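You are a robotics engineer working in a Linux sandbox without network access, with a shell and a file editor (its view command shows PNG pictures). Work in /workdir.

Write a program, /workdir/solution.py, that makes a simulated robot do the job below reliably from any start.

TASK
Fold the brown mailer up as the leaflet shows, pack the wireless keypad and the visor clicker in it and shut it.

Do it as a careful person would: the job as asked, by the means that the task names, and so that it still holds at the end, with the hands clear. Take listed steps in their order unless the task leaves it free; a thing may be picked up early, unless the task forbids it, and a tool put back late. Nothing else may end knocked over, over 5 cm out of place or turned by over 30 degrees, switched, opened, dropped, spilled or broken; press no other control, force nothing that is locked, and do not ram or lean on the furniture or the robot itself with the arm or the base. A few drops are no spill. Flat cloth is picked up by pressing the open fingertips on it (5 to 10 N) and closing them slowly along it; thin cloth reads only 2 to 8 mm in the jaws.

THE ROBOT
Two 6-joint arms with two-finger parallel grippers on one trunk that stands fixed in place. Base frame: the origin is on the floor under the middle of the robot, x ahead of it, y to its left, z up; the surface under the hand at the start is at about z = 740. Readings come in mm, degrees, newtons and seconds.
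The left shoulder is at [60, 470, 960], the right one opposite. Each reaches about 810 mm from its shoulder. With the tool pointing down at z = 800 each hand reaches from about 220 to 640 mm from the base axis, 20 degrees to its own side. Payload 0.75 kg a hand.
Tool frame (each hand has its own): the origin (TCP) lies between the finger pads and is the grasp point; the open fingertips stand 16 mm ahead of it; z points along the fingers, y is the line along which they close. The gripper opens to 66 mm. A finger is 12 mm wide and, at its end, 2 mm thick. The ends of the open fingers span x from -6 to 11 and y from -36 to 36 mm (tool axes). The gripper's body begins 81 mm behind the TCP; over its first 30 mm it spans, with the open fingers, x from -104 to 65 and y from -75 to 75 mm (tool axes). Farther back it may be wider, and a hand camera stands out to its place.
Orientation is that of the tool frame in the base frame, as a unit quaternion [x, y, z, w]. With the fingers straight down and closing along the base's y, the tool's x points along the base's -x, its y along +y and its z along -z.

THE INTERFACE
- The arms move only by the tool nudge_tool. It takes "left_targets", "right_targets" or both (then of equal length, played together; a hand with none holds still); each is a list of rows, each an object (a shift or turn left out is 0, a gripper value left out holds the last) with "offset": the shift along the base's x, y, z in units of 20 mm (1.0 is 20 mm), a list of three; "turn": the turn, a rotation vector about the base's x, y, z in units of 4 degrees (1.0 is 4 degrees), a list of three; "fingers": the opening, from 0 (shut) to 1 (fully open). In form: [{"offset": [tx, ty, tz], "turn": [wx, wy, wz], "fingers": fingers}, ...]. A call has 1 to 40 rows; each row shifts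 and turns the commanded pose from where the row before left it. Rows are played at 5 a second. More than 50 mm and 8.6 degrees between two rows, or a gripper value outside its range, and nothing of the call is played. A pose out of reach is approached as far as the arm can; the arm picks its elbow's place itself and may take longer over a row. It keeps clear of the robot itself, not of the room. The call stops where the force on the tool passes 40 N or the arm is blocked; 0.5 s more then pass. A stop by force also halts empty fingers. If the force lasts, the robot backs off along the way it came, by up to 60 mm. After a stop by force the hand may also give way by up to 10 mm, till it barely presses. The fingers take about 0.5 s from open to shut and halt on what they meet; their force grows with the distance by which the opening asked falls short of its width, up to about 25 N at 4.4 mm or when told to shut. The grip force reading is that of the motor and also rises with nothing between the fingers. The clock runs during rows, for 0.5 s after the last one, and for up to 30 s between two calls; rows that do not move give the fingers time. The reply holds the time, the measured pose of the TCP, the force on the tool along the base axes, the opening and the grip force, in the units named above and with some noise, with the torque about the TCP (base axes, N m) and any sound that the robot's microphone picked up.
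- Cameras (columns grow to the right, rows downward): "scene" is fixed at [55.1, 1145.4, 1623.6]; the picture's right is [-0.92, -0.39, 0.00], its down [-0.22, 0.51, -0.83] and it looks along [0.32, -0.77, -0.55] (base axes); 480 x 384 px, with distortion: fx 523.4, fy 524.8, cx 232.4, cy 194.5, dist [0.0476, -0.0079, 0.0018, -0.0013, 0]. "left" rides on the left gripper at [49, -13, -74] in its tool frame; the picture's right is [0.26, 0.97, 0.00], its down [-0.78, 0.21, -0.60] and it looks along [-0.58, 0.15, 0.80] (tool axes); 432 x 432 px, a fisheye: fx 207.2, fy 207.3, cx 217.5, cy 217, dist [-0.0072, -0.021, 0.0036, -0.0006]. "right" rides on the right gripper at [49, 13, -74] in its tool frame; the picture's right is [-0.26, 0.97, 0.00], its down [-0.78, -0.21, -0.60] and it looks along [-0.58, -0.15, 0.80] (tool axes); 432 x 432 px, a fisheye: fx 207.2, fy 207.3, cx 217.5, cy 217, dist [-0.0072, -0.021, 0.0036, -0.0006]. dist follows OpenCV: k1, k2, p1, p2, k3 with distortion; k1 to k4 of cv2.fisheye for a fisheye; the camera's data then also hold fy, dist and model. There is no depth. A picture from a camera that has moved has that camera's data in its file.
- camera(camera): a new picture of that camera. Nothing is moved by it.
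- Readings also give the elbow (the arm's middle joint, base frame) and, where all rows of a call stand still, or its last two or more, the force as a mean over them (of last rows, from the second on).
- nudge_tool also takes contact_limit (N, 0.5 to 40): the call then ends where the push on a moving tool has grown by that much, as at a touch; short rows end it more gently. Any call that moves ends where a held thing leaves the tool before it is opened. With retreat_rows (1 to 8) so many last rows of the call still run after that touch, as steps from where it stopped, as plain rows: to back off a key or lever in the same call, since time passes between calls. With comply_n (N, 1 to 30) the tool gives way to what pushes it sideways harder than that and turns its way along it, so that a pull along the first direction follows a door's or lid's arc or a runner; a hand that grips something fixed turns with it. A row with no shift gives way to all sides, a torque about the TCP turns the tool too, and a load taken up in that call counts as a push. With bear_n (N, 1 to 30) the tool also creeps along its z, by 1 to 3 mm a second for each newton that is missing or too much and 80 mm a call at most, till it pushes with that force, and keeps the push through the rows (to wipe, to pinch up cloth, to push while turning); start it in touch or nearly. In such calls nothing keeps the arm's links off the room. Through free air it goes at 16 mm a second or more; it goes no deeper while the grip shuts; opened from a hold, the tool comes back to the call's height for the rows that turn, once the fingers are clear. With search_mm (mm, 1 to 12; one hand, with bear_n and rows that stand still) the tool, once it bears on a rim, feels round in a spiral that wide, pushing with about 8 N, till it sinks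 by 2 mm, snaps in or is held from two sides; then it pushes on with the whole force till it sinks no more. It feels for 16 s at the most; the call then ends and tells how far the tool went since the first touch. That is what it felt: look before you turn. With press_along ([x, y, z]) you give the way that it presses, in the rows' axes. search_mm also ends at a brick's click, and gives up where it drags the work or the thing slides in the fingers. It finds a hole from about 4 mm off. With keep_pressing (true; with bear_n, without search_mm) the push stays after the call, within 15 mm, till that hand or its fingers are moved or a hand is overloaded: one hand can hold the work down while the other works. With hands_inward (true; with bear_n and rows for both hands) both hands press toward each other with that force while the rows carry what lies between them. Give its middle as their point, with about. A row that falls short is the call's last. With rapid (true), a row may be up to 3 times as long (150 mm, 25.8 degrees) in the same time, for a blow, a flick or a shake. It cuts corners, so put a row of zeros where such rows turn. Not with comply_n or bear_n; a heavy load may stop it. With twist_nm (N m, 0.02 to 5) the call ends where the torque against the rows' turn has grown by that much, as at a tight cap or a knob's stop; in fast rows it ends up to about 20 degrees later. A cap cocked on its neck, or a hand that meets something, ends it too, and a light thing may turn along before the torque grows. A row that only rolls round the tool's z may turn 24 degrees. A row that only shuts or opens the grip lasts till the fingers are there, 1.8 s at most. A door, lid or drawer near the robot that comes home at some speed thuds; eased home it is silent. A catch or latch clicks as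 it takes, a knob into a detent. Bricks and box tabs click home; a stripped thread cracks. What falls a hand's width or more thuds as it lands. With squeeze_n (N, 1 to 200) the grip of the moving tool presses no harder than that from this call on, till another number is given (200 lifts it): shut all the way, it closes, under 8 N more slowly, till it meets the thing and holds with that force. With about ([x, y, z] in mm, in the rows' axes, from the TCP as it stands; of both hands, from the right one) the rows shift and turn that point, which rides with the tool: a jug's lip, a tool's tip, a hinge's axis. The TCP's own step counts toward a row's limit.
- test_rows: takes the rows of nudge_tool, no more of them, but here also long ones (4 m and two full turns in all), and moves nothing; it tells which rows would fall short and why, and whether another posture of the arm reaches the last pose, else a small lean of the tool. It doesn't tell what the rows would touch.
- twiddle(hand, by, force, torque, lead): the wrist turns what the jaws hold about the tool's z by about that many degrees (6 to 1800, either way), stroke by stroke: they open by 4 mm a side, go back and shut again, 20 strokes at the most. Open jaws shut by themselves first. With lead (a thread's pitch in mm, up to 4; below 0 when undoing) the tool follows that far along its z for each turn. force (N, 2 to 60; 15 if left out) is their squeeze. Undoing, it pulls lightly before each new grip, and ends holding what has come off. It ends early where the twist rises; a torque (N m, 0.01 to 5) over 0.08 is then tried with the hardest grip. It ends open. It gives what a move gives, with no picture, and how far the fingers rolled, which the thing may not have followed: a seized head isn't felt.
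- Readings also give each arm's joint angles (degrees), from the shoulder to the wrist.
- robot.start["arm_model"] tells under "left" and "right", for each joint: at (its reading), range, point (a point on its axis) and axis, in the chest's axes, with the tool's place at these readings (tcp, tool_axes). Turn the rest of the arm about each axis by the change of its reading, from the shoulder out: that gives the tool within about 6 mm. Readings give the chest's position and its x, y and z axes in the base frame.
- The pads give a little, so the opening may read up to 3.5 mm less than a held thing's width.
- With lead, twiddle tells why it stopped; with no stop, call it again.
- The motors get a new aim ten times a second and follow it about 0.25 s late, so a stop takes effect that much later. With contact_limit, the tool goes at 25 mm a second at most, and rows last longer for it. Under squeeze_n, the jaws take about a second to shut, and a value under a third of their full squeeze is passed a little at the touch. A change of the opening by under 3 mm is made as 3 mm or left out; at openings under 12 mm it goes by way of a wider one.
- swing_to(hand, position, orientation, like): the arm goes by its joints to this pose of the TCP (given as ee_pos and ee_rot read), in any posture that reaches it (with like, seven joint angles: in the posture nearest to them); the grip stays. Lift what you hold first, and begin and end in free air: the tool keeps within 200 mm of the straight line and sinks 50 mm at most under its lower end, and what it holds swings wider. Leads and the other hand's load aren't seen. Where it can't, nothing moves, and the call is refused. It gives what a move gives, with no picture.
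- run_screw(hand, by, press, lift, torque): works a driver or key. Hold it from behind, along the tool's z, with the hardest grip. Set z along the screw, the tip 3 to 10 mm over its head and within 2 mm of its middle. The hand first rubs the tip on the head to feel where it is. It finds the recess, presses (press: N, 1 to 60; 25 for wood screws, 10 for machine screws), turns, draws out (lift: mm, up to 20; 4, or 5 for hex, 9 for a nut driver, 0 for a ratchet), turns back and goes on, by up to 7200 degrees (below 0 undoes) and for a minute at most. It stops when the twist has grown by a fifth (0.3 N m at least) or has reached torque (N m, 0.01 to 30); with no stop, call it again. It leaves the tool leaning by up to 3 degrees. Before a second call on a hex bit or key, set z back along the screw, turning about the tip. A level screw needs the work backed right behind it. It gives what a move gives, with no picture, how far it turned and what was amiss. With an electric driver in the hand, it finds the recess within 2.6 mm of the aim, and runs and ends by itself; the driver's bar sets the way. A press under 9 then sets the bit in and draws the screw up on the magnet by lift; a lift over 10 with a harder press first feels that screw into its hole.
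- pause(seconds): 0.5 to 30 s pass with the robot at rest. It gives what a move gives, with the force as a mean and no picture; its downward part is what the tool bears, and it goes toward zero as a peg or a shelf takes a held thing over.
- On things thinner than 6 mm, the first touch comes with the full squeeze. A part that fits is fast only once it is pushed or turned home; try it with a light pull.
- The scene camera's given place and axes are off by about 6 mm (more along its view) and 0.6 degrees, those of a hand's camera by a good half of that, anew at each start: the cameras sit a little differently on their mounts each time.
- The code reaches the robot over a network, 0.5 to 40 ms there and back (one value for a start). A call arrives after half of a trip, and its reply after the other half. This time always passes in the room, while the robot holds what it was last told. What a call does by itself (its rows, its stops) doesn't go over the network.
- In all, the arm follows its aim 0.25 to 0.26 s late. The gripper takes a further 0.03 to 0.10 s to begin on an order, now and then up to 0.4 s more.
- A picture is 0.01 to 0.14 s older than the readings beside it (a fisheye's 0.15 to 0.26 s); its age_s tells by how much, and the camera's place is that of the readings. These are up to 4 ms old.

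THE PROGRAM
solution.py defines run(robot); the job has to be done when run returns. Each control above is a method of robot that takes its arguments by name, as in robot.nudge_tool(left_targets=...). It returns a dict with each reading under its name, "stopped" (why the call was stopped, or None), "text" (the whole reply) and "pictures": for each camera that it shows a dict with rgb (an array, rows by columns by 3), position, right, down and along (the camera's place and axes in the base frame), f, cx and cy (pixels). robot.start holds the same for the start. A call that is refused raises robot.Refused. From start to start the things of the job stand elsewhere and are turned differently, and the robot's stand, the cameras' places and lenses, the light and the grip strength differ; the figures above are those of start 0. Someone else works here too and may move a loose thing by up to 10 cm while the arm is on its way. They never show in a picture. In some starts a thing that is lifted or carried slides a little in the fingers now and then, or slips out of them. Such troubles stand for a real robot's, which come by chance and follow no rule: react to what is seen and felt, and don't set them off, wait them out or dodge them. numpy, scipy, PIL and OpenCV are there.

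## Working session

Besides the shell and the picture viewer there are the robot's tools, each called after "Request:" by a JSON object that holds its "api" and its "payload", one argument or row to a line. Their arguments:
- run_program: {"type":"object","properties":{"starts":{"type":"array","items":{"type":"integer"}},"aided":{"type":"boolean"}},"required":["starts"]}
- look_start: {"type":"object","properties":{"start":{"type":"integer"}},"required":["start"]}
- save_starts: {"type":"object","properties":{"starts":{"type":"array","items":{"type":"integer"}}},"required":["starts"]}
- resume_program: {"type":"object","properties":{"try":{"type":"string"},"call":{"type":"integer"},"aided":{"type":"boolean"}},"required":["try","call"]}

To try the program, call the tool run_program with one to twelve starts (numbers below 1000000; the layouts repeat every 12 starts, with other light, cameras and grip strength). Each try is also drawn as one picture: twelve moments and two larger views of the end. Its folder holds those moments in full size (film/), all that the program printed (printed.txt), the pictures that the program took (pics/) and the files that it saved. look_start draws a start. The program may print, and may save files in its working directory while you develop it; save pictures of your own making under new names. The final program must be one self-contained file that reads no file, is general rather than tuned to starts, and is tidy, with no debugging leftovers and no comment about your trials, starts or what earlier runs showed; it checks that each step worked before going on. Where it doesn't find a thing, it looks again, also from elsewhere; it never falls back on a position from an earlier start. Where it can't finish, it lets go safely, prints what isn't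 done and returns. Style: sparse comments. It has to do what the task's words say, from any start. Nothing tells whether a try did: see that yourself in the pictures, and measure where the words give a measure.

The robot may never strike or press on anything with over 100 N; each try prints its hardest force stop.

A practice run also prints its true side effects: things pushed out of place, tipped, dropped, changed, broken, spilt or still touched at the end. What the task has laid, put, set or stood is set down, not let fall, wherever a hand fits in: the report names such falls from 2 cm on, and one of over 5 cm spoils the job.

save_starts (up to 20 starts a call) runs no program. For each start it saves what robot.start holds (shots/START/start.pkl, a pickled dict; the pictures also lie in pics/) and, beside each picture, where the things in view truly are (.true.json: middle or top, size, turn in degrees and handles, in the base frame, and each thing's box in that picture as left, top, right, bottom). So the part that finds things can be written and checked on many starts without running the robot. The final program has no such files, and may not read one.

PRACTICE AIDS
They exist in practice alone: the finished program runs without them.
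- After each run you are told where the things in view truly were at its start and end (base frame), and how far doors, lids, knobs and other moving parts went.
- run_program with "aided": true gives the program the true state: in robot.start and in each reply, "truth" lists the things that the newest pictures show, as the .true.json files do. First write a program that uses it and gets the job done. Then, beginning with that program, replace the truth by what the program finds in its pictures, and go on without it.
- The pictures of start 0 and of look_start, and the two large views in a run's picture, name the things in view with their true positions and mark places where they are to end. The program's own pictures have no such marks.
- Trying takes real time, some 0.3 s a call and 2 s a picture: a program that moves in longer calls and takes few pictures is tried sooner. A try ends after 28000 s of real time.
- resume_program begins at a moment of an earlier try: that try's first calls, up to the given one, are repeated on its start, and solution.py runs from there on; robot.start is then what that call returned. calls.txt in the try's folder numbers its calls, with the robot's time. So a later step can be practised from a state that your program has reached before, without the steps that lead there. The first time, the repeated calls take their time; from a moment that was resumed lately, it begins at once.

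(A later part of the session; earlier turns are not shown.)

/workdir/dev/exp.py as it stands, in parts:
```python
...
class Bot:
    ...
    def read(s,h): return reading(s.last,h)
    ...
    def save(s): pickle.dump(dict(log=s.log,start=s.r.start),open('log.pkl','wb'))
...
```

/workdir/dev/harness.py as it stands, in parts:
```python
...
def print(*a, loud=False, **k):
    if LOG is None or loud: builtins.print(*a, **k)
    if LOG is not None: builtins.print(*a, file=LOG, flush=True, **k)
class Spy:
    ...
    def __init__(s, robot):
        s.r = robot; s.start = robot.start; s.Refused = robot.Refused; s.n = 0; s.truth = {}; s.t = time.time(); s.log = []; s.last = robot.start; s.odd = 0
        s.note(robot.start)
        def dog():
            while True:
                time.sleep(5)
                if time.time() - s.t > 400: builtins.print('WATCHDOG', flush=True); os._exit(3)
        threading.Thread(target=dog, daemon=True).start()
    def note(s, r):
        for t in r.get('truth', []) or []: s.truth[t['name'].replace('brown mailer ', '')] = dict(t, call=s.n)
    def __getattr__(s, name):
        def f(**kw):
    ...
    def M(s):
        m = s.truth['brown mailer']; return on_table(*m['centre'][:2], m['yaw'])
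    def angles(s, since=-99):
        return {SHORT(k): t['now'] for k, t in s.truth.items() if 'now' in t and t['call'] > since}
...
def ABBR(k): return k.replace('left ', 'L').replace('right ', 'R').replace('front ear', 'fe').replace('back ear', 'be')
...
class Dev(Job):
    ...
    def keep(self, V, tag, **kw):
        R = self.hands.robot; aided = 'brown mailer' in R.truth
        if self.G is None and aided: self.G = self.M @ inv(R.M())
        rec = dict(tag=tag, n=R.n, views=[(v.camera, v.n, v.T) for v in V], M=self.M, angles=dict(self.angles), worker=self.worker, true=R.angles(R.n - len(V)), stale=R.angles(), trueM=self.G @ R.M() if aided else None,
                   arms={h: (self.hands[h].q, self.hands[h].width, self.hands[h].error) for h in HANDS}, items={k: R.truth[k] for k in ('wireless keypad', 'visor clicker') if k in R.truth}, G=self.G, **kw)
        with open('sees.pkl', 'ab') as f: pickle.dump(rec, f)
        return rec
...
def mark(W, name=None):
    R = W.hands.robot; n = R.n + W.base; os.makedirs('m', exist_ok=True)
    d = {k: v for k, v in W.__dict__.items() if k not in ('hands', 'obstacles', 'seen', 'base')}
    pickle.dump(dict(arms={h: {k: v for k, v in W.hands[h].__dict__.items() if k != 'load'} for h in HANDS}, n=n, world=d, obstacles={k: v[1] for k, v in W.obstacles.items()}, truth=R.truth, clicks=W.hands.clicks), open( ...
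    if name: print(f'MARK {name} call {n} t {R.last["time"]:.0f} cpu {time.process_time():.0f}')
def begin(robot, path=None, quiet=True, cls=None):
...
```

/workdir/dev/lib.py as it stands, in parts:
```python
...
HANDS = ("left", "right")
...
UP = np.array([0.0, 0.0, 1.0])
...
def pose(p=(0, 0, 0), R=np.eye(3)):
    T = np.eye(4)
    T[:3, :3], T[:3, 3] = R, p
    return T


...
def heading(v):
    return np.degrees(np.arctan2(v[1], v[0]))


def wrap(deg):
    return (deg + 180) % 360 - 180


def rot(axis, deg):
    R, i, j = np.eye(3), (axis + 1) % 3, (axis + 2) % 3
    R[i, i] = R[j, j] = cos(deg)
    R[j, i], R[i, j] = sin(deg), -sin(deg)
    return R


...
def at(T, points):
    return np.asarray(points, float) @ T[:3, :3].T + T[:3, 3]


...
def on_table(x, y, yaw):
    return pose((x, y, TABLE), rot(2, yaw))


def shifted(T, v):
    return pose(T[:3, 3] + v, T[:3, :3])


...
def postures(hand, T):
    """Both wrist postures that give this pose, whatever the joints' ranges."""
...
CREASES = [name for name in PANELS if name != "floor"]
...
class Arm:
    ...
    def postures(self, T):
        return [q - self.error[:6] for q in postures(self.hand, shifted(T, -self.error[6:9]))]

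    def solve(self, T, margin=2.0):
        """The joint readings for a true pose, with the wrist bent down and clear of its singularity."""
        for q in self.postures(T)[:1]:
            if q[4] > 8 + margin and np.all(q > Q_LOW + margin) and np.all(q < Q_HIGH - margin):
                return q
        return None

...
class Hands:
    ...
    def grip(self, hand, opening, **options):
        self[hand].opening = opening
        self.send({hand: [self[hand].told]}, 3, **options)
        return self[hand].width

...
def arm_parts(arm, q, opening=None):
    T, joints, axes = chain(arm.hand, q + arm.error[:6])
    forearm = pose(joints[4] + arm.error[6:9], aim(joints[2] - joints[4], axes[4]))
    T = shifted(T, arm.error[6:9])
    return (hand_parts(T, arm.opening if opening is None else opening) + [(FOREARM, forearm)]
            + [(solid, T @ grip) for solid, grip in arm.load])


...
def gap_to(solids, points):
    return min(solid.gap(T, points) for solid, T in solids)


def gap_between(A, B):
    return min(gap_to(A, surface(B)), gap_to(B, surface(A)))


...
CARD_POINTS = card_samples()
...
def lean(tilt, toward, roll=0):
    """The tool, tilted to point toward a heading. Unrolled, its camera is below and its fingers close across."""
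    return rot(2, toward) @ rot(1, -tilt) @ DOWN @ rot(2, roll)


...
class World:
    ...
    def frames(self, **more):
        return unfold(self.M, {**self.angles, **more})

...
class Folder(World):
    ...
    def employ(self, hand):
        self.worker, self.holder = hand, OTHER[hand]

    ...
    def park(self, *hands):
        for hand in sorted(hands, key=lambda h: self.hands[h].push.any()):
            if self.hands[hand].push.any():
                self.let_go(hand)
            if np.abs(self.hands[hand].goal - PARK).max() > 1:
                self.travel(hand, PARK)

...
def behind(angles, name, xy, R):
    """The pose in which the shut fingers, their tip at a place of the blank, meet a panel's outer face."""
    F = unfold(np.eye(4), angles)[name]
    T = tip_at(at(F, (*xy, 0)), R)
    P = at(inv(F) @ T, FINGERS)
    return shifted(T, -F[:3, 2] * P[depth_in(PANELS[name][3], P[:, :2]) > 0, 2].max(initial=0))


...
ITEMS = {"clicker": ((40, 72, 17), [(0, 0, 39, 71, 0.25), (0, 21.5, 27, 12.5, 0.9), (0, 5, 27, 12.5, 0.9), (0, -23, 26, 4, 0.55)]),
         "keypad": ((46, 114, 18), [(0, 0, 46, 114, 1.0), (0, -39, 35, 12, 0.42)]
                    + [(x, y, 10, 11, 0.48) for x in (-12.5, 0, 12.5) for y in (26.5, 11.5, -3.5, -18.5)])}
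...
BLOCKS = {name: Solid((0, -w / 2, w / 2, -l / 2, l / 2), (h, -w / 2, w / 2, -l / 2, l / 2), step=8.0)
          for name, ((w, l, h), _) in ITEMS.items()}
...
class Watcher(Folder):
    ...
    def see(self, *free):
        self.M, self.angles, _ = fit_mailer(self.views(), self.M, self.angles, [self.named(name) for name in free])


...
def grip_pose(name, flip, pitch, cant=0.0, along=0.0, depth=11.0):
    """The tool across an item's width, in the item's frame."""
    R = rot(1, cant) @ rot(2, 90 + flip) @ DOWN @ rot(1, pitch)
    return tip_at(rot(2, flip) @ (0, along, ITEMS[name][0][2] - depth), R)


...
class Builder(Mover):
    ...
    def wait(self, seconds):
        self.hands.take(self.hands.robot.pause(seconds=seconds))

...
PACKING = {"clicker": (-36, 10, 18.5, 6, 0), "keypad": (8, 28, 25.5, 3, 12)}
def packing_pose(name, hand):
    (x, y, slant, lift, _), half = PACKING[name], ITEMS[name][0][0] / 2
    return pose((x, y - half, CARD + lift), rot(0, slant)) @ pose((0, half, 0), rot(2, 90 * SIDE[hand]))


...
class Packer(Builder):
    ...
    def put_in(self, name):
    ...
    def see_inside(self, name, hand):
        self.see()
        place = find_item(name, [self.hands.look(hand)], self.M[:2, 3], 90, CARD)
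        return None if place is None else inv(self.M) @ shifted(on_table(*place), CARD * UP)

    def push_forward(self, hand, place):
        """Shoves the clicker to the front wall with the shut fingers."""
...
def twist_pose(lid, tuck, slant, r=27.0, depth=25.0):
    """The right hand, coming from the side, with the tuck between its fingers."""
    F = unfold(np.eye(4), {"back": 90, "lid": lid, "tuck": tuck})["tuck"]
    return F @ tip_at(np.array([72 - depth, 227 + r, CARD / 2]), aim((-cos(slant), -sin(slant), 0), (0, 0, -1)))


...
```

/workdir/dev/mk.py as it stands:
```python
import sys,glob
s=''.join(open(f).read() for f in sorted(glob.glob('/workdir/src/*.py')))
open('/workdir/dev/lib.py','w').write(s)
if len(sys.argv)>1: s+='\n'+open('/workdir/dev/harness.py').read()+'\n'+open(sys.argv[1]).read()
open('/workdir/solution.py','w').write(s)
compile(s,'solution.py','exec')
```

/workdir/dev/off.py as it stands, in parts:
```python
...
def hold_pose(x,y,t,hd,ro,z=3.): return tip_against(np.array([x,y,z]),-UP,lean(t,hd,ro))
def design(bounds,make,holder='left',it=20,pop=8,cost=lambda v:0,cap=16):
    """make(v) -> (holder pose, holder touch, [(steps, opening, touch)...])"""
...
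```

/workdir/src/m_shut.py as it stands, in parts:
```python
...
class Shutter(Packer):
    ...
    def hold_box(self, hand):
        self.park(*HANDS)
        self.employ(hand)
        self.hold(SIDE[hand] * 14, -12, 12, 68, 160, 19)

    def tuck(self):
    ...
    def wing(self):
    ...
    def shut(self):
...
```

```bash
cd /workdir && sed -i 's/self.hold(SIDE\[hand\] \* 14, -12, 12, 68, 160, 19)/self.hold(SIDE[hand] * 17, -10, 12, 68, 160, 19)/' src/m_shut.py && cat > dev/e10.py <<'E'
def inbox(W,name):
    R=W.hands.robot;t=R.truth[{'clicker':'visor clicker','keypad':'wireless keypad'}[name]]
    return at(inv(R.M()),t['centre']),round(wrap(t['yaw']-R.truth['brown mailer']['yaw'])),t.get('tilt'),t['call']
def run(robot):
    R,H,W=begin(robot,'/workdir/runs/055_start12/m/711.pkl',quiet=False)
    h=W.put_in('clicker'); P=W.see_inside('clicker',h); print('clicker',P is not None and (P[:2,3],heading(P[:,0])),inbox(W,'clicker')); mark(W,'clicker')
    if P is None: P=pose(inbox(W,'clicker')[0])
    W.push_forward(h,P); H.grip(h,66); P=W.see_inside('clicker',h); print('clicker',P is not None and (P[:2,3],heading(P[:,0])),inbox(W,'clicker'))
    W.park(h); mark(W,'pushed')
    h=W.put_in('keypad'); P=W.see_inside('keypad',h); print('keypad',P is not None and (P[:2,3],heading(P[:,0])),inbox(W,'keypad'),inbox(W,'clicker'))
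    W.contents={n:pose(inbox(W,n)[0]*(1,1,0)+3*UP,rot(2,inbox(W,n)[1])) for n in ITEMS}
    W.park(h); mark(W,'packed')
    W.hold_box('right'); W.tuck(); W.wing()
    W.hold_box('left'); W.see(); W.wing(); W.park(*HANDS); W.see(); mark(W,'wings')
    W.shut(); W.park('right'); W.wait(20); W.see()
E
python3 dev/mk.py dev/e10.py
```

```text
(no output)
```

Request:
{"api": "resume_program", "payload": {
  "try": "055_start12",
  "call": 711,
  "aided": true
}}

```text
start 12: the program crashed; ended at 1405 s after 216 calls; force stops 2, the hardest at 47 N; side effects: none; picture: runs/057_start12/film.png
truly, at the start (base frame, mm): brown mailer middle [348.0, 23.0, 741.0], turned -118.0 degrees; wireless keypad middle [548.0, -341.0, 749.0], turned 74.0 degrees; brown mailer inside top [352.0, 21.0, 743.0], turned -118.0 degrees; visor clicker middle [426.0, 338.0, 748.0], turned -137.0 degrees; brown mailer left outer wall middle [404.0, 128.0, 741.0], turned to -0.0 degrees (shut 90.0, open 0.0); brown mailer left wall top middle [420.0, 158.0, 741.0], turned to 0.0 degrees (shut 90.0, open 0.0); brown mailer left inner wall middle [435.0, 188.0, 741.0], turned to 0.0 degrees (shut 90.0, open 0.0); brown mailer left front ear middle [324.0, 160.0, 741.0], turned to -0.0 degrees (shut 90.0, open 0.0); brown mailer left back ear middle [475.0, 80.0, 741.0], turned to 0.0 degrees (shut 90.0, open 0.0); brown mailer front wall middle [272.0, 64.0, 741.0], turned to 0.0 degrees (shut 90.0, open 0.0); brown mailer back wall middle [425.0, -18.0, 741.0], turned to -0.0 degrees (shut 90.0, open 0.0); brown mailer left lid wing middle [548.0, 30.0, 741.0], turned to 0.0 degrees (shut 90.0, open 0.0); brown mailer lid middle [500.0, -58.0, 741.0], turned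 to -0.0 degrees (shut 90.0, open 0.0); brown mailer right outer wall middle [292.0, -82.0, 741.0], turned to -0.0 degrees (shut 90.0, open 0.0); brown mailer right front ear middle [221.0, -34.0, 741.0], turned to -0.0 degrees (shut 90.0, open 0.0); brown mailer right back ear middle [372.0, -114.0, 741.0], turned to 0.0 degrees (shut 90.0, open 0.0)
truly, at the end (base frame, mm): brown mailer middle [402.0, -50.0, 741.0], turned -71.0 degrees; wireless keypad middle [443.0, -28.0, 766.0], turned 34.0 degrees; brown mailer inside top [406.0, -48.0, 743.0], turned -71.0 degrees; visor clicker middle [358.0, -28.0, 751.0], turned -161.0 degrees; brown mailer right lid wing middle [461.0, -111.0, 859.0], turned to 88.8 degrees (shut 90.0, open 0.0); brown mailer tuck flap middle [437.0, -37.0, 928.0], turned to 55.9 degrees (shut 90.0, open 0.0); brown mailer left lid wing middle [423.0, 63.0, 858.0], turned to 1.4 degrees (shut 90.0, open 0.0); mailer leaflet middle [654.0, 365.0, 873.0], turned -90.0 degrees; brown mailer right wall top middle [430.0, -130.0, 802.0], turned to 92.8 degrees (shut 90.0, open 0.0); brown mailer lid middle [457.0, -30.0, 857.0], turned to -1.3 degrees (shut 90.0, open 0.0); brown mailer right outer wall middle [432.0, -133.0, 772.0], turned to 89.6 degrees (shut 90.0, open 0.0); brown mailer right front ear middle [400.0, -140.0, 771.0], turned to 89.5 degrees (shut 90.0, open 0.0); brown mailer right inner wall middle [429.0, -126.0, 772.0], turned to 86.6 degrees (shut 90.0, open 0.0); brown mailer left wall top middle [374.0, 31.0, 802.0], turned to 93.4 degrees (shut 90.0, open 0.0); brown mailer left outer wall middle [373.0, 34.0, 772.0], turned to 89.6 degrees (shut 90.0, open 0.0); brown mailer left inner wall middle [375.0, 27.0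, 772.0], turned to 85.9 degrees (shut 90.0, open 0.0)
truly, parts that move: brown mailer left outer wall turns from 90 (shut) to 0 (open) degrees: -0 at the start, -0 to 89.6 on the way, 89.6 at the end; brown mailer left wall top turns from 90 (shut) to 0 (open) degrees: 0 at the start, 0 to 95 on the way, 93.4 at the end; brown mailer left inner wall turns from 90 (shut) to 0 (open) degrees: 0 at the start, 0 to 85.9 on the way, 85.9 at the end; brown mailer left front ear turns from 90 (shut) to 0 (open) degrees: -0 at the start, -0 to 89.5 on the way, 89.5 at the end; brown mailer left back ear turns from 90 (shut) to 0 (open) degrees: 0 at the start, 0 to 89.5 on the way, 89.5 at the end; brown mailer front wall turns from 90 (shut) to 0 (open) degrees: 0 at the start, 0 to 89.5 on the way, 89.5 at the end; brown mailer back wall turns from 90 (shut) to 0 (open) degrees: -0 at the start, -0 to 91.3 on the way, 90 at the end; brown mailer left lid wing turns from 90 (shut) to 0 (open) degrees: 0 at the start, 0 to 5.3 on the way, 1.4 at the end
e (array([ 9.8, 21.1, 12. ]), 93, 0, 816) (array([-35.1, -29.8,  11. ]), -92, 0, 816)
MARK packed call 817 t 1222 cpu 5
  choose left (17, 68, 160) 1.8
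[835] tuck:  | unseen ['tuck'] 
  tuck grip 1.8
[849] twisted: lid=3 tuck=117 | r tip [ 49.   33.6 163.2] aim [ 47.   33.1 158.5] F [ 2.3 -5.3  8.7] w 1.8
[856] tuck: lid=1 tuck=64 | unseen ['lid'] 
  choose right (-10, 0, 0) 4.2
[868] wing: back=91 lid=7 Rwing=44 | r tip [106.   26.6 112.2] aim [107.1  28.1 111. ] F [-1.5  8.1 -4.2] w 0.0
[871] wing: lid=1 Rwing=98 | r tip [ 74.7  12.8 111. ] aim [ 73.7  15.3 110.9] F [-0.7  4.9 -4.8] w 0.0
[874] wing: back=89 lid=-4 Rwing=150 | r tip [ 44.5  36.  110.1] aim [ 41.1  35.7 111. ] F [ 5.8 -4.6  2.5] w 0.0
[879] wing: lid=-1 Rwing=89  
  choose right (17, 68, 160) 2.4
[900] run: box=401,-30,-95 back=90 front=88 lid=0  
  choose left (-10, 0, 0) 7.4
  [901] ODD stopped in row 31 (right hand): the force on the tool passed its limit at 42 N (the readings are from after the stop); the commanded pose is now the measured one
  [902] ODD stopped in row 3 (right hand): the force on the tool passed its limit at 47 N (the readings are from after the stop); the commanded pose is now the measured one
[908] wing: box=389,-32,-84 back=91 front=89 Lwing=5 | l tip [102.9  25.8 114.1] aim [106.7  28.4 111. ] F [-1.   9.  -4.7] w 0.0
[911] wing: box=377,-42,-73 Lwing=4 lid=4 | l tip [ 69.7  15.8 116.5] aim [ 73.4  16.  111.1] F [-2.7  7.6 -4.2] w 0.0
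[914] wing: box=375,-57,-70 Lwing=1 lid=2 | l tip [ 43.1  40.  113.4] aim [ 41.1  36.5 111. ] F [ 6.6 -5.8  3.4] w 0.0
[919] wing: Lwing=2  | fit [-4.3  9.2] -9.7 0.28
  RESET M
[927] run: box=402,-50,-71 back=90 front=90 Lwing=1 Ltop=93 lid=-1 Rinner=87 tuck=56  
MARK wings call 927 t 1405 cpu 15
Traceback (most recent call last):
  File "solution.py", line 2051, in run
    W.shut(); W.park('right'); W.wait(20); W.see()
    ~~~~~~^^
  File "solution.py", line 1888, in shut
    stance = self.choose(hand, stances((20, 30, 12), (0, 180)), lambda *s: [(corner_pose(*row, *s)[0], {"lid": row[0], "tuck": row[1]}) for row in rows[::5]],
  File "solution.py", line 879, in choose
    raise Trouble(f"the {hand} hand has no room")
<run_path>.Trouble: the right hand has no room
```

```bash
cd /workdir && head -30 runs/057_start12/printed.txt | cut -c1-220; ls runs/057_start12/pics | tr '\n' ' ' | sed 's/[0-9]*_[a-z]*.json//g'; sed -n '895,905p' runs/057_start12/calls.txt; cat dev/sheet.py
```

```text
/workdir/runs/057_start12
item clicker [ 428.7  338.5 -137.2] [0.95, 0.57]
[734] put_in: box=406,-35,-95 back=89 front=90 Lbe=90 Lfe=90 Linner=85 Louter=90 Ltop=95 Rbe=90 Rfe=90 Rinner=86 Rwing=-1 Router=90 Rtop=93  
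[743] down:  | l tip [36.2  5.2 24.1] aim [36.   6.1 23.9] F [ 8.8 -7.3  2. ] w 39.0
[750] see_inside: box=403,-34,-95 back=90 front=89 Linner=86 Ltop=94  
item clicker [418.8   2.3 174.4] [0.93, 0.73]
clicker (array([-36.6,   9.5]), np.float64(-90.38112793561471)) (array([-36. ,   9.9,  11. ]), -89, 0, 751)
MARK clicker call 751 t 1136 cpu 2
[764] pushed:  | l tip [33.9 -2.2 16.4] aim [36.6 -3.  11. ] F [ 8.2 -6.   3.5] w 0.0
[769] see_inside:   
item clicker [379.9   5.8 170.9] [0.9, 0.9]
clicker (array([-37.3, -28.5]), np.float64(-94.67397242647702)) (array([-35.7, -28.2,  11. ]), -93, 0, 770)
MARK pushed call 772 t 1171 cpu 2
item keypad [ 555.3 -344.3   -0.6] [0.85, 0.45]
[799] put_in:   
[808] down:  | l tip [329.7 -14.1 241.1] aim [331.  -12.9 248.1] F [ 0.7 -0.7 -0.2] w 65.8
[815] see_inside: box=401,-34,-96  
item keypad [423.6 -43.4  -3.6] [0.63, 0.0]
keypad False (array([ 9.8, 21.1, 12. ]), 93, 0, 816) (array([-35.1, -29.8,  11. ]), -92, 0, 816)
MARK packed call 817 t 1222 cpu 5
  choose left (17, 68, 160) 1.8
[835] tuck:  | unseen ['tuck'] 
  tuck grip 1.8
[849] twisted: lid=3 tuck=117 | r tip [ 49.   33.6 163.2] aim [ 47.   33.1 158.5] F [ 2.3 -5.3  8.7] w 1.8
[856] tuck: lid=1 tuck=64 | unseen ['lid'] 
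  choose right (-10, 0, 0) 4.2
[868] wing: back=91 lid=7 Rwing=44 | r tip [106.   26.6 112.2] aim [107.1  28.1 111. ] F [-1.5  8.1 -4.2] w 0.0
[871] wing: lid=1 Rwing=98 | r tip [ 74.7  12.8 111. ] aim [ 73.7  15.3 110.9] F [-0.7  4.9 -4.8] w 0.0
[874] wing: back=89 lid=-4 Rwing=150 | r tip [ 44.5  36.  110.1] aim [ 41.1  35.7 111. ] F [ 5.8 -4.6  2.5] w 0.0
[879] wing: lid=-1 Rwing=89  
 763_scene.png  768_left.png  784_left.png  785_right.png  786_scene.png  793_left.png  794_right.png  795_scene.png  800_left.png  801_right.png  802_scene.png  803_left.png  814_left.png  815_right.png  816_scene.png  819_left.png  820_right.png  821_scene.png  822_left.png  830_right.png  849_left.png  850_right.png  851_scene.png  858_right.png  859_left.png  860_scene.png  865_left.png  866_right.png  867_scene.png  868_right.png  885_left.png  886_right.png  887_scene.png  900_right.png  901_scene.png  906_left.png  907_right.png  908_scene.png  919_right.png  920_scene.png  922_right.png  923_scene.png  925_right.png  926_scene.png  929_left.png  930_right.png  931_scene.png  950_left.png  951_right.png  952_scene.png  959_left.png  960_scene.png  962_left.png  963_scene.png  965_left.png  966_scene.png  969_left.png  970_right.png  971_scene.png  977_left.png  978_right.png  979_scene.png 895 1350.4 s nudge_tool
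896 1351.2 s nudge_tool
897 1352.3 s nudge_tool
898 1352.3 s camera
899 1352.4 s camera
900 1352.4 s camera
901 1359.7 s nudge_tool
902 1361.0 s nudge_tool
903 1362.3 s swing_to
904 1363.8 s nudge_tool
905 1364.6 s nudge_tool
import sys,glob,re
from PIL import Image,ImageDraw
# usage: sheet.py run pattern cols [crop x0 y0 x1 y1] [scale]
run=glob.glob(f'/workdir/runs/{int(sys.argv[1]):03d}_*');run=sorted(run)
if ':' in sys.argv[2]: st,pat=sys.argv[2].split(':');run=[r for r in run if r.endswith('start'+st)]
else: pat=sys.argv[2]
fs=[f for f in sorted(glob.glob(run[0]+'/s_*.png')) if re.search(pat,f.split('/')[-1])]
cols=int(sys.argv[3]);crop=[int(a) for a in sys.argv[4:8]];sc=float(sys.argv[8]) if len(sys.argv)>8 else 1
ims=[]
for f in fs:
    im=Image.open(f)
    if crop and 'scene' in f: im=im.crop(crop)
    if 'scene' in f or not crop: im=im.resize((int(im.width*sc),int(im.height*sc)),Image.BICUBIC)
    ImageDraw.Draw(im).text((3,3),f.split('/')[-1][2:-4],fill=(255,255,0));ims.append(im)
w=max(i.width for i in ims);h=max(i.height for i in ims)
S=Image.new('RGB',(w*min(cols,len(ims)),h*((len(ims)+cols-1)//cols)))
for k,i in enumerate(ims): S.paste(i,(w*(k%cols),h*(k//cols)))
S.save('/workdir/v/s.png');print(len(ims),S.size)
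```

View /workdir/runs/057_start12/film.png

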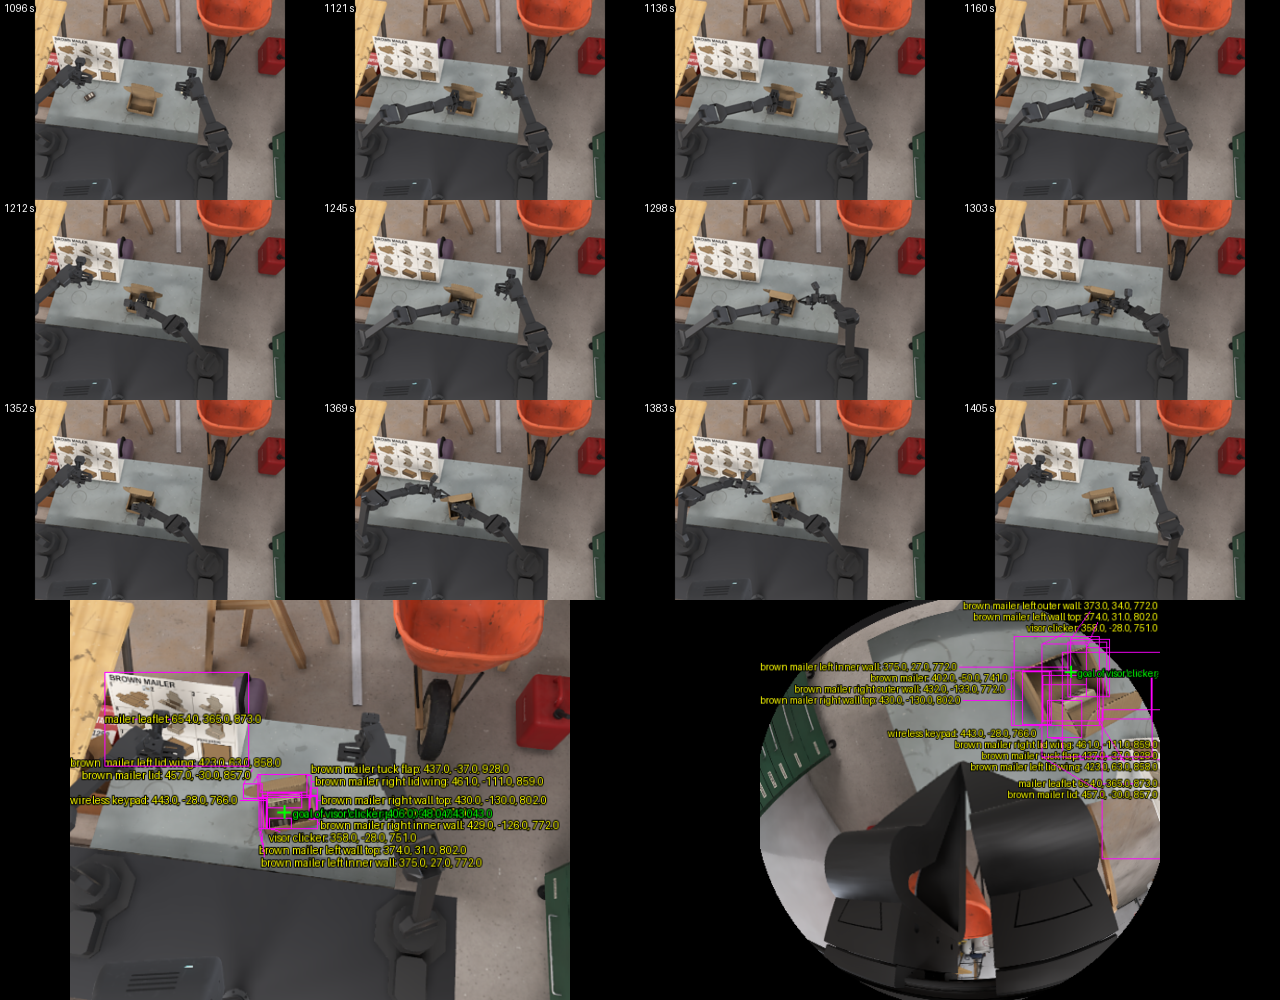

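```bash
cd /workdir && python3 - <<'E'
s=open('dev/harness.py').read()
s=s.replace("""                s.last = r
""","""                s.last = r
                with open('forces.txt', 'a') as g: g.write(f"{s.n} {r['time']:.0f} {name[:5]} {''.join(h[0] for h in HANDS if h + '_targets' in kw)} " + ' | '.join(f"{np.array(r[h + '_ee_pos'])} F {np.array(r[h + '_ft_force'])} {norm(r[h + '_ft_force']):.0f} w {r[h + '_grip_width']}" for h in HANDS) + ' ' + '>'.join(f.name for f in traceback.extract_stack()[-6:-1]) + '\\n')
""")
open('dev/harness.py','w').write(s)
E
cat > dev/e10.py <<'E'
def run(robot):
    R,H,W=begin(robot,'/workdir/runs/057_start12/m/879.pkl',quiet=False)
    W.hold_box('left'); W.see(); 
    for i in range(3): W.wait(3)
    a=H['right'];print('told-q', postures('right',a.told)[0]-a.angles)
    W.wing(); W.park(*HANDS); W.see(); mark(W,'wings')
E
python3 dev/mk.py dev/e10.py
```

```text
(no output)
```

Request:
{"api": "resume_program", "payload": {
  "try": "057_start12",
  "call": 879,
  "aided": true
}}

```text
start 12: the program ran to its end; ended at 1415 s after 54 calls; force stops 1, the hardest at 42 N; side effects: none; picture: runs/058_start12/film.png
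truly, at the start (base frame, mm): brown mailer middle [348.0, 23.0, 741.0], turned -118.0 degrees; wireless keypad middle [548.0, -341.0, 749.0], turned 74.0 degrees; brown mailer inside top [352.0, 21.0, 743.0], turned -118.0 degrees; visor clicker middle [426.0, 338.0, 748.0], turned -137.0 degrees; brown mailer left outer wall middle [404.0, 128.0, 741.0], turned to -0.0 degrees (shut 90.0, open 0.0); brown mailer left wall top middle [420.0, 158.0, 741.0], turned to 0.0 degrees (shut 90.0, open 0.0); brown mailer left inner wall middle [435.0, 188.0, 741.0], turned to 0.0 degrees (shut 90.0, open 0.0); brown mailer left front ear middle [324.0, 160.0, 741.0], turned to -0.0 degrees (shut 90.0, open 0.0); brown mailer left back ear middle [475.0, 80.0, 741.0], turned to 0.0 degrees (shut 90.0, open 0.0); brown mailer front wall middle [272.0, 64.0, 741.0], turned to 0.0 degrees (shut 90.0, open 0.0); brown mailer back wall middle [425.0, -18.0, 741.0], turned to -0.0 degrees (shut 90.0, open 0.0); brown mailer left lid wing middle [548.0, 30.0, 741.0], turned to 0.0 degrees (shut 90.0, open 0.0); brown mailer lid middle [500.0, -58.0, 741.0], turned to -0.0 degrees (shut 90.0, open 0.0); brown mailer right outer wall middle [292.0, -82.0, 741.0], turned to -0.0 degrees (shut 90.0, open 0.0); brown mailer right front ear middle [221.0, -34.0, 741.0], turned to -0.0 degrees (shut 90.0, open 0.0); brown mailer right back ear middle [372.0, -114.0, 741.0], turned to 0.0 degrees (shut 90.0, open 0.0)
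truly, at the end (base frame, mm): brown mailer middle [400.0, -51.0, 741.0], turned -65.0 degrees; wireless keypad middle [437.0, -31.0, 766.0], turned 38.0 degrees; brown mailer inside top [404.0, -49.0, 743.0], turned -65.0 degrees; visor clicker middle [357.0, -29.0, 751.0], turned -157.0 degrees; brown mailer right lid wing middle [465.0, -106.0, 859.0], turned to 88.8 degrees (shut 90.0, open 0.0); brown mailer left lid wing middle [410.0, 64.0, 858.0], turned to 1.4 degrees (shut 90.0, open 0.0); brown mailer tuck flap middle [434.0, -35.0, 928.0], turned to 55.9 degrees (shut 90.0, open 0.0); mailer leaflet middle [654.0, 365.0, 873.0], turned -90.0 degrees; brown mailer right wall top middle [436.0, -128.0, 802.0], turned to 92.7 degrees (shut 90.0, open 0.0); brown mailer lid middle [453.0, -26.0, 857.0], turned to -1.3 degrees (shut 90.0, open 0.0); brown mailer right front ear middle [407.0, -141.0, 771.0], turned to 89.5 degrees (shut 90.0, open 0.0); brown mailer right outer wall middle [438.0, -131.0, 772.0], turned to 89.6 degrees (shut 90.0, open 0.0); brown mailer right inner wall middle [435.0, -124.0, 772.0], turned to 86.6 degrees (shut 90.0, open 0.0); brown mailer left wall top middle [364.0, 26.0, 802.0], turned to 93.4 degrees (shut 90.0, open 0.0); brown mailer left outer wall middle [362.0, 29.0, 772.0], turned to 89.6 degrees (shut 90.0, open 0.0); brown mailer left inner wall middle [365.0, 23.0, 772.0], turned to 85.9 degrees (shut 90.0, open 0.0)
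truly, parts that move: brown mailer left outer wall turns from 90 (shut) to 0 (open) degrees: -0 at the start, -0 to 89.6 on the way, 89.6 at the end; brown mailer left wall top turns from 90 (shut) to 0 (open) degrees: 0 at the start, 0 to 95 on the way, 93.4 at the end; brown mailer left inner wall turns from 90 (shut) to 0 (open) degrees: 0 at the start, 0 to 85.9 on the way, 85.9 at the end; brown mailer left front ear turns from 90 (shut) to 0 (open) degrees: -0 at the start, -0 to 89.5 on the way, 89.5 at the end; brown mailer left back ear turns from 90 (shut) to 0 (open) degrees: 0 at the start, 0 to 89.5 on the way, 89.5 at the end; brown mailer front wall turns from 90 (shut) to 0 (open) degrees: 0 at the start, 0 to 89.5 on the way, 89.5 at the end; brown mailer back wall turns from 90 (shut) to 0 (open) degrees: -0 at the start, -0 to 91.3 on the way, 89.8 at the end; brown mailer left lid wing turns from 90 (shut) to 0 (open) degrees: 0 at the start, 0 to 8.3 on the way, 1.4 at the end
/workdir/runs/058_start12
  choose right (17, 68, 160) 2.4
[900] run: box=401,-31,-95 back=90 front=89 Lbe=90 Lfe=90 Linner=86 Louter=90 Ltop=94 Rbe=90 Rfe=90 Rinner=86 Rwing=89 Router=90 Rtop=93 tuck=64  
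  [903] ODD stopped (right hand): the force on the tool passed its limit at 42 N (the readings are from after the stop); the commanded pose is now the measured one
told-q [ 0.6  5.   3.3 -0.7 -2.   3.1]
  choose left (-10, 0, 0) 10.2
[914] wing: box=388,-31,-83 back=91 Lwing=4 Ltop=93 | l tip [102.4  23.9 112.9] aim [106.7  28.1 110.9] F [-2.3  9.1 -3.2] w 0.0
[917] wing: box=379,-39,-73 Lwing=8 lid=5 | l tip [ 68.9  15.  112.5] aim [ 73.4  15.7 110.9] F [-1.   8.3 -4.7] w 0.0
[920] wing: box=377,-55,-69 Lwing=2 lid=4 | l tip [ 43.9  39.  112.1] aim [ 41.1  36.1 110.9] F [ 5.6 -4.9  3.1] w 0.0
[925] wing: box=377,-56,-68 lid=2  | fit [-3.9 11.5] -12.5 0.27
  RESET M
[933] run: box=400,-51,-65 back=90 front=90 Lwing=1 lid=-1 Rinner=87 tuck=56  
MARK wings call 933 t 1415 cpu 9
```

```bash
cd /workdir && cut -c1-200 runs/058_start12/forces.txt | sed -n '8,30p'
```

```text
887 1344 nudge r [ 419.7  301.  1004. ] F [ 3.6 -2.8  0. ] 5 w 0.0 | [385.  -39.7 775.3] F [ 1.5 -1.8 21.8] 22 w 0.0 hold>bear>reach>settle>send
888 1345 nudge r [ 419.6  301.1 1004.1] F [ 3.5 -2.4 -1.1] 4 w 0.0 | [385.  -37.9 775.1] F [-0.1 -6.3 23.7] 25 w 0.0 hold>bear>reach>settle>send
889 1346 nudge r [ 419.6  301.1 1004.2] F [ 4.  -1.4  0. ] 4 w 0.0 | [384.8 -36.1 775.1] F [ 0.1 -8.5 30.4] 32 w 0.0 hold>bear>reach>settle>send
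890 1347 nudge r [ 419.6  301.2 1004.2] F [ 3.9 -1.3  0.1] 4 w 0.0 | [370.7 -36.7 762.2] F [ 5.4  1.4 18.5] 19 w 0.0 hold>bear>reach>settle>send
891 1348 nudge r [ 419.5  301.2 1004.3] F [ 2.9 -2.  -0.1] 4 w 0.0 | [378.4 -33.6 766.2] F [-1.  -1.7 -3.8] 4 w 0.0 hold>bear>reach>settle>send
892 1348 nudge r [ 419.5  301.2 1004.4] F [ 3.5 -2.6 -0.4] 4 w 0.0 | [376.8 -37.6 764.5] F [-0.9 -1.1  1.9] 2 w 0.0 hold>bear>reach>settle>send
893 1349 nudge r [ 419.5  301.5 1004.4] F [ 3.6 -1.5 -1.1] 4 w 0.0 | [377.5 -36.1 759.6] F [-5.8 -9.5 24. ] 26 w 0.0 bear>touch>follow>run>send
894 1350 nudge r [ 419.4  301.5 1004.4] F [ 3.2 -2.2 -0.7] 4 w 0.0 | [377.7 -35.6 759.6] F [ -8.2 -12.   25.2] 29 w 0.0 bear>touch>follow>run>send
895 1350 nudge r [ 419.4  301.5 1004.5] F [ 3.3 -1.8 -0.8] 4 w 0.0 | [377.9 -35.3 759.7] F [-5.9 -8.9 25.6] 28 w 0.0 bear>touch>follow>run>send
896 1351 nudge r [ 419.4  301.5 1004.6] F [ 2.5 -1.5 -0.2] 3 w 0.0 | [378.6 -34.3 759.6] F [-5.7 -6.5 28.2] 29 w 0.0 bear>touch>follow>run>send
897 1352 nudge r [ 419.4  301.6 1004.7] F [ 3.6 -1.1  0.2] 4 w 0.0 | [378.6 -34.6 759.6] F [ 0.  -3.4 32. ] 32 w 0.0 hold_box>hold>bear>press>send
901 1356 pause  [ 419.2  301.6 1004.9] F [ 1.7 -1.2 -1.2] 2 w 0.0 | [378.7 -34.6 759.5] F [-0.9 -3.6 36.9] 37 w 0.0 _run_module_as_main>_run_code><module>>run>wait
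902 1360 pause  [ 419.3  301.6 1005.5] F [ 1.5 -0.2 -0.8] 2 w 0.0 | [378.8 -34.6 759.5] F [-1.9 -3.9 39.9] 40 w 0.0 _run_module_as_main>_run_code><module>>run>wait
903 1362 pause  [ 419.3  301.6 1005.8] F [-0.9  0.7 -0.2] 1 w 0.0 | [378.8 -33.8 760.3] F [-0.3 -1.   0.5] 1 w 0.0 _run_module_as_main>_run_code><module>>run>wait
904 1368 nudge l [497.9 123.8 854.8] F [-10.4   4.    2.7] 11 w 0.0 | [378.8 -33.8 760.3] F [-0.5 -0.7  0.5] 1 w 0.0 wing>reach>travel>run>send
905 1369 nudge l [494.1  93.8 854. ] F [-10.2   5.    2.5] 12 w 0.0 | [378.8 -33.8 760.3] F [-0.6 -0.6 -0.1] 1 w 0.0 reach>move>follow>run>send
906 1370 nudge l [495.6  94.4 855.9] F [ 5.4 -3.2 -3.8] 7 w 0.0 | [378.8 -33.8 760.3] F [-0.9 -0.6 -0.1] 1 w 0.0 run>wing>reach>settle>send
907 1371 nudge l [494.7  94.6 859.4] F [ 3.  -0.9 -4. ] 5 w 0.0 | [378.9 -33.8 760.3] F [ 0.3 -0.8 -0.2] 1 w 0.0 run>wing>reach>settle>send
908 1372 nudge l [493.9  94.7 859.3] F [ 3.1 -2.6 -1.3] 4 w 0.0 | [378.9 -33.8 760.3] F [ 0.  -1.4  0.9] 2 w 0.0 run>wing>reach>settle>send
909 1373 nudge l [494.2  95.7 857.8] F [-10.9   3.4   2. ] 12 w 0.0 | [378.9 -33.8 760.3] F [-0.5 -0.3 -0.2] 1 w 0.0 run>wing>reach>settle>send
910 1374 nudge l [494.3  95.7 857.7] F [-2.7 -0.3 -0.8] 3 w 0.0 | [378.9 -33.8 760.3] F [ 0.  -0.4  0.9] 1 w 0.0 run>wing>reach>settle>send
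911 1375 nudge l [494.3  95.7 857.9] F [ 4.1 -0.5 -2.1] 5 w 0.0 | [378.9 -33.8 760.3] F [-0.9  0.   0.1] 1 w 0.0 run>wing>reach>settle>send
912 1377 nudge l [441.5  84.2 862.5] F [ 8.8 -3.2 -3.2] 10 w 0.0 | [378.5 -33.5 760.3] F [-1.5 -0.5  0.1] 2 w 0.0 run>wing>go>run>send
```

```bash
cd /workdir && cat > dev/t12.py <<'E'
exec(open('/workdir/dev/off.py').read())
W.M=on_table(400,-28,-93);t=time.time()
BOX={n:90. for n in CREASES if not any(k in n for k in ('lid','wing','tuck'))};W.angles=dict(BOX,tuck=65)
W.contents={'clicker':pose((-36,-31,3),rot(2,90)),'keypad':pose((8,25,3),rot(2,90))}
def wp(a,ti,hd,ro): return behind({"back":90,"right wing":a},"right wing",(118,166),lean(ti,hd,ro))
stap=lambda v:30*max(0,abs(lean(*v[2:5])[2,1])-.5)
def wing(v):
    x,y,ti,hd,ro=v
    return hold_pose(x,y,ti,hd,ro),['floor'],[([(wp(a,70,200-48*a/158,56),{'right wing':a}) for a in (0,100,158)],0,['right wing']),([(twist_pose(0,a,25),{'tuck':a}) for a in (0,120)],3,['tuck'])]
W.employ('right')
design([(10,45),(-30,-8),(0,35),(-40,100),(0,360)],wing,it=18,pop=7,cost=stap);print(time.time()-t)
W.employ('left');W.angles['right wing']=0
design([(-45,-10),(-30,-8),(0,35),(-40,100),(0,360)],wing,'right',it=18,pop=7,cost=stap);print(time.time()-t)
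E
timeout 500 python3 dev/t12.py
```

```text
best [ 36. -16.  30.  98.  39.] -90.0
{'Rwing': 0} room 11 q [ 68.  66.  41. -31.  66.  45.] floor:2/30 front:-11/16 Rfe:10/18 Router:12/15 Rtop:7/17 Rinner:7/17
{'tuck': 120} room 11 q [ 68.  66.  41. -31.  66.  45.] floor:2/30 front:-11/16 tuck:30/7 Rfe:10/18 Router:12/15 Rtop:7/17 Rinner:7/17
{'Rwing': 0} room 30 q [ 16.  45.  87.  74.  78. -75.] Rwing:1/30
{'Rwing': 100} room -10 q [ 29.  31. 120. 119.  52. -97.] Rwing:3/30
{'Rwing': 158} room -15 q [  40.   31.  120.  153.   43. -110.] lid:14/30 Rwing:3/30
{'tuck': 0} room 18 q [27. 26. 99. 84. 52. 63.] tuck:1/30
{'tuck': 120} room -14 q [  35.   43.  118.  151.   86. -108.] tuck:1/30 Rwing:12/14
2.851341962814331
best [-39. -26.  27.  45.  23.] -90.0
{'Rwing': 0} room 21 q [ 55.  36. 105. -24.  14.  11.] floor:2/30 front:-11/13 Rfe:-7/15 Router:-5/11 Rtop:-12/13 Rinner:-12/15
{'tuck': 120} room 21 q [ 55.  36. 105. -24.  14.  11.] floor:2/30 front:-11/13 Rfe:-7/15 Router:-5/11 Rtop:-12/13 Rinner:-12/15
{'Rwing': 0} room 30 q [ 22.  54.  69.  72.  80. -66.] Lwing:1/30
{'Rwing': 100} room 30 q [ 34.  36. 107. 113.  50. -88.] 
{'Rwing': 158} room 30 q [  43.   36.  108.  145.   38. -103.] 
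{'tuck': 0} room 30 q [32. 35. 84. 79. 54. 72.] tuck:1/30
{'tuck': 120} room 30 q [  39.   47.  105.  148.   79. -103.] tuck:1/30 Lwing:12/14
4.347690105438232
```

```bash
cd /workdir && sed -i 's/for a in (0,120)\]/for a in (0,60,120)]/' dev/t12.py && timeout 500 python3 dev/t12.py
```

```text
best [ 25. -18.  14.  37. 212.] 3.7
{'Rwing': 0} room 8 q [ 59.  57.  57.  -1.  53. 151.] floor:2/30 front:1/18 lid:30/9
{'tuck': 120} room 8 q [ 59.  57.  57.  -1.  53. 151.] floor:2/30 front:1/18 lid:30/9
{'Rwing': 0} room 30 q [ 16.  45.  87.  74.  78. -75.] Rwing:1/30
{'Rwing': 100} room 12 q [ 29.  31. 120. 119.  52. -97.] Rwing:3/30
{'Rwing': 158} room 4 q [  40.   31.  120.  153.   43. -110.] lid:14/30 Rwing:3/30
{'tuck': 0} room 30 q [27. 26. 99. 84. 52. 63.] tuck:1/30
{'tuck': 60} room 30 q [ 35.  23. 121. 139.  48. -39.] tuck:1/30
{'tuck': 120} room 15 q [  35.   43.  118.  151.   86. -108.] tuck:1/30 Rwing:12/14
18.606287717819214
best [-35. -18.   3.  94. 184.] 9.7
{'Rwing': 0} room 10 q [  53.   46.   77.   -4.   55. -122.] floor:2/30 front:8/26 tuck:30/13
{'tuck': 120} room 10 q [  53.   46.   77.   -4.   55. -122.] floor:2/30 front:8/26
{'Rwing': 0} room 30 q [ 22.  54.  69.  72.  80. -66.] Lwing:1/30
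{'Rwing': 100} room 28 q [ 34.  36. 107. 113.  50. -88.] 
{'Rwing': 158} room 14 q [  43.   36.  108.  145.   38. -103.] 
{'tuck': 0} room 30 q [32. 35. 84. 79. 54. 72.] tuck:1/30
{'tuck': 60} room 30 q [ 39.  29. 109. 133.  45. -32.] tuck:1/30
{'tuck': 120} room 25 q [  39.   47.  105.  148.   79. -103.] tuck:1/30 Lwing:12/14
36.942158937454224
```

```bash
cd /workdir && cat > dev/t12.py <<'E'
exec(open('/workdir/dev/off.py').read())
W.M=on_table(400,-28,-93);t=time.time()
BOX={n:90. for n in CREASES if not any(k in n for k in ('lid','wing','tuck'))};W.angles=dict(BOX)
W.contents={'clicker':pose((-36,-31,3),rot(2,90))}
for wing in (88,98):
  W.angles['right wing']=wing
  CP={n:at(F,CARD_POINTS[n]) for n,F in W.frames().items()}
  for x,al in ((8,12),(2,14),(0,18)):
    PACKING['keypad']=(x,30,26.5,3,al)
    for pitch in (0,12,-12):
      P=W.M@packing_pose('keypad','right');T=P@grip_pose('keypad',0,pitch,0,-al,8);way=W.M[:3,:3]@rot(0,26.5)@UP;g={}
      for d in (0,20,45,65,85):
        q=H['right'].solve(shifted(T,d*way),4)
        parts=arm_parts(H['right'],q,50)+[(BLOCKS['keypad'],shifted(P,d*way))]
        for n,p in CP.items(): g[n]=min(g.get(n,99),gap_to(parts,p))
        g['clicker']=min(g.get('clicker',99),gap_between(parts,[(BLOCKS['clicker'],W.M@W.contents['clicker'])]))
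      print(wing,x,al,pitch,{ABBR(n):round(v) for n,v in g.items() if v<10})
E
timeout 500 python3 dev/t12.py
```

```text
88 8 12 0 {'floor': 6, 'front': 4, 'back': 8, 'lid': 4, 'Rwing': 1, 'clicker': 9}
88 8 12 12 {'floor': 6, 'front': 4, 'back': 8, 'lid': 4, 'clicker': 7}
88 8 12 -12 {'floor': 6, 'front': 4, 'back': 8, 'lid': 3, 'Rwing': -1, 'clicker': 9}
88 2 14 0 {'floor': 6, 'front': 4, 'back': 8, 'lid': 4, 'Rwing': 2, 'clicker': 7}
88 2 14 12 {'floor': 6, 'front': 4, 'back': 8, 'lid': 4, 'clicker': 3}
88 2 14 -12 {'floor': 6, 'front': 4, 'back': 8, 'lid': 3, 'Rwing': -1, 'clicker': 9}
88 0 18 0 {'floor': 6, 'front': 4, 'back': 8, 'lid': 4, 'Rwing': 2, 'clicker': 8}
88 0 18 12 {'floor': 6, 'front': 4, 'back': 8, 'lid': 4, 'clicker': 5}
88 0 18 -12 {'floor': 6, 'front': 4, 'back': 8, 'lid': 4, 'Rwing': -1, 'clicker': 9}
98 8 12 0 {'floor': 6, 'front': 4, 'back': 8, 'lid': 4, 'Rwing': 1, 'clicker': 9}
98 8 12 12 {'floor': 6, 'front': 4, 'back': 8, 'lid': 4, 'Rwing': 5, 'clicker': 7}
98 8 12 -12 {'floor': 6, 'front': 4, 'back': 8, 'lid': 3, 'Rwing': -1, 'clicker': 9}
98 2 14 0 {'floor': 6, 'front': 4, 'back': 8, 'lid': 4, 'Rwing': 1, 'clicker': 7}
98 2 14 12 {'floor': 6, 'front': 4, 'back': 8, 'lid': 4, 'clicker': 3}
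98 2 14 -12 {'floor': 6, 'front': 4, 'back': 8, 'lid': 3, 'Rwing': -1, 'clicker': 9}
98 0 18 0 {'floor': 6, 'front': 4, 'back': 8, 'lid': 4, 'Rwing': 1, 'clicker': 8}
98 0 18 12 {'floor': 6, 'front': 4, 'back': 8, 'lid': 4, 'clicker': 5}
98 0 18 -12 {'floor': 6, 'front': 4, 'back': 8, 'lid': 4, 'Rwing': -1, 'clicker': 9}
```

```bash
cd /workdir && cat > dev/pp.py <<'E'
import sys,glob
from PIL import Image,ImageDraw
# pp.py run start name... : side by side
d=glob.glob(f'/workdir/runs/{int(sys.argv[1]):03d}_start{sys.argv[2]}')[0]
fs=[f for n in sys.argv[3:] for f in sorted(glob.glob(f'{d}/pics/{n}*.png'))]
cols=min(len(fs),4);S=Image.new('RGB',(480*cols,432*((len(fs)+cols-1)//cols)))
for k,f in enumerate(fs):
    i=Image.open(f).convert('RGB');ImageDraw.Draw(i).text((3,3),f.split('/')[-1],fill=(255,255,0));S.paste(i,(480*(k%cols),432*(k//cols)))
S.save('/workdir/v/a.png')
E
python3 dev/pp.py 57 12 803 822 858 868 784 850 794 866
```

```text
(no output)
```

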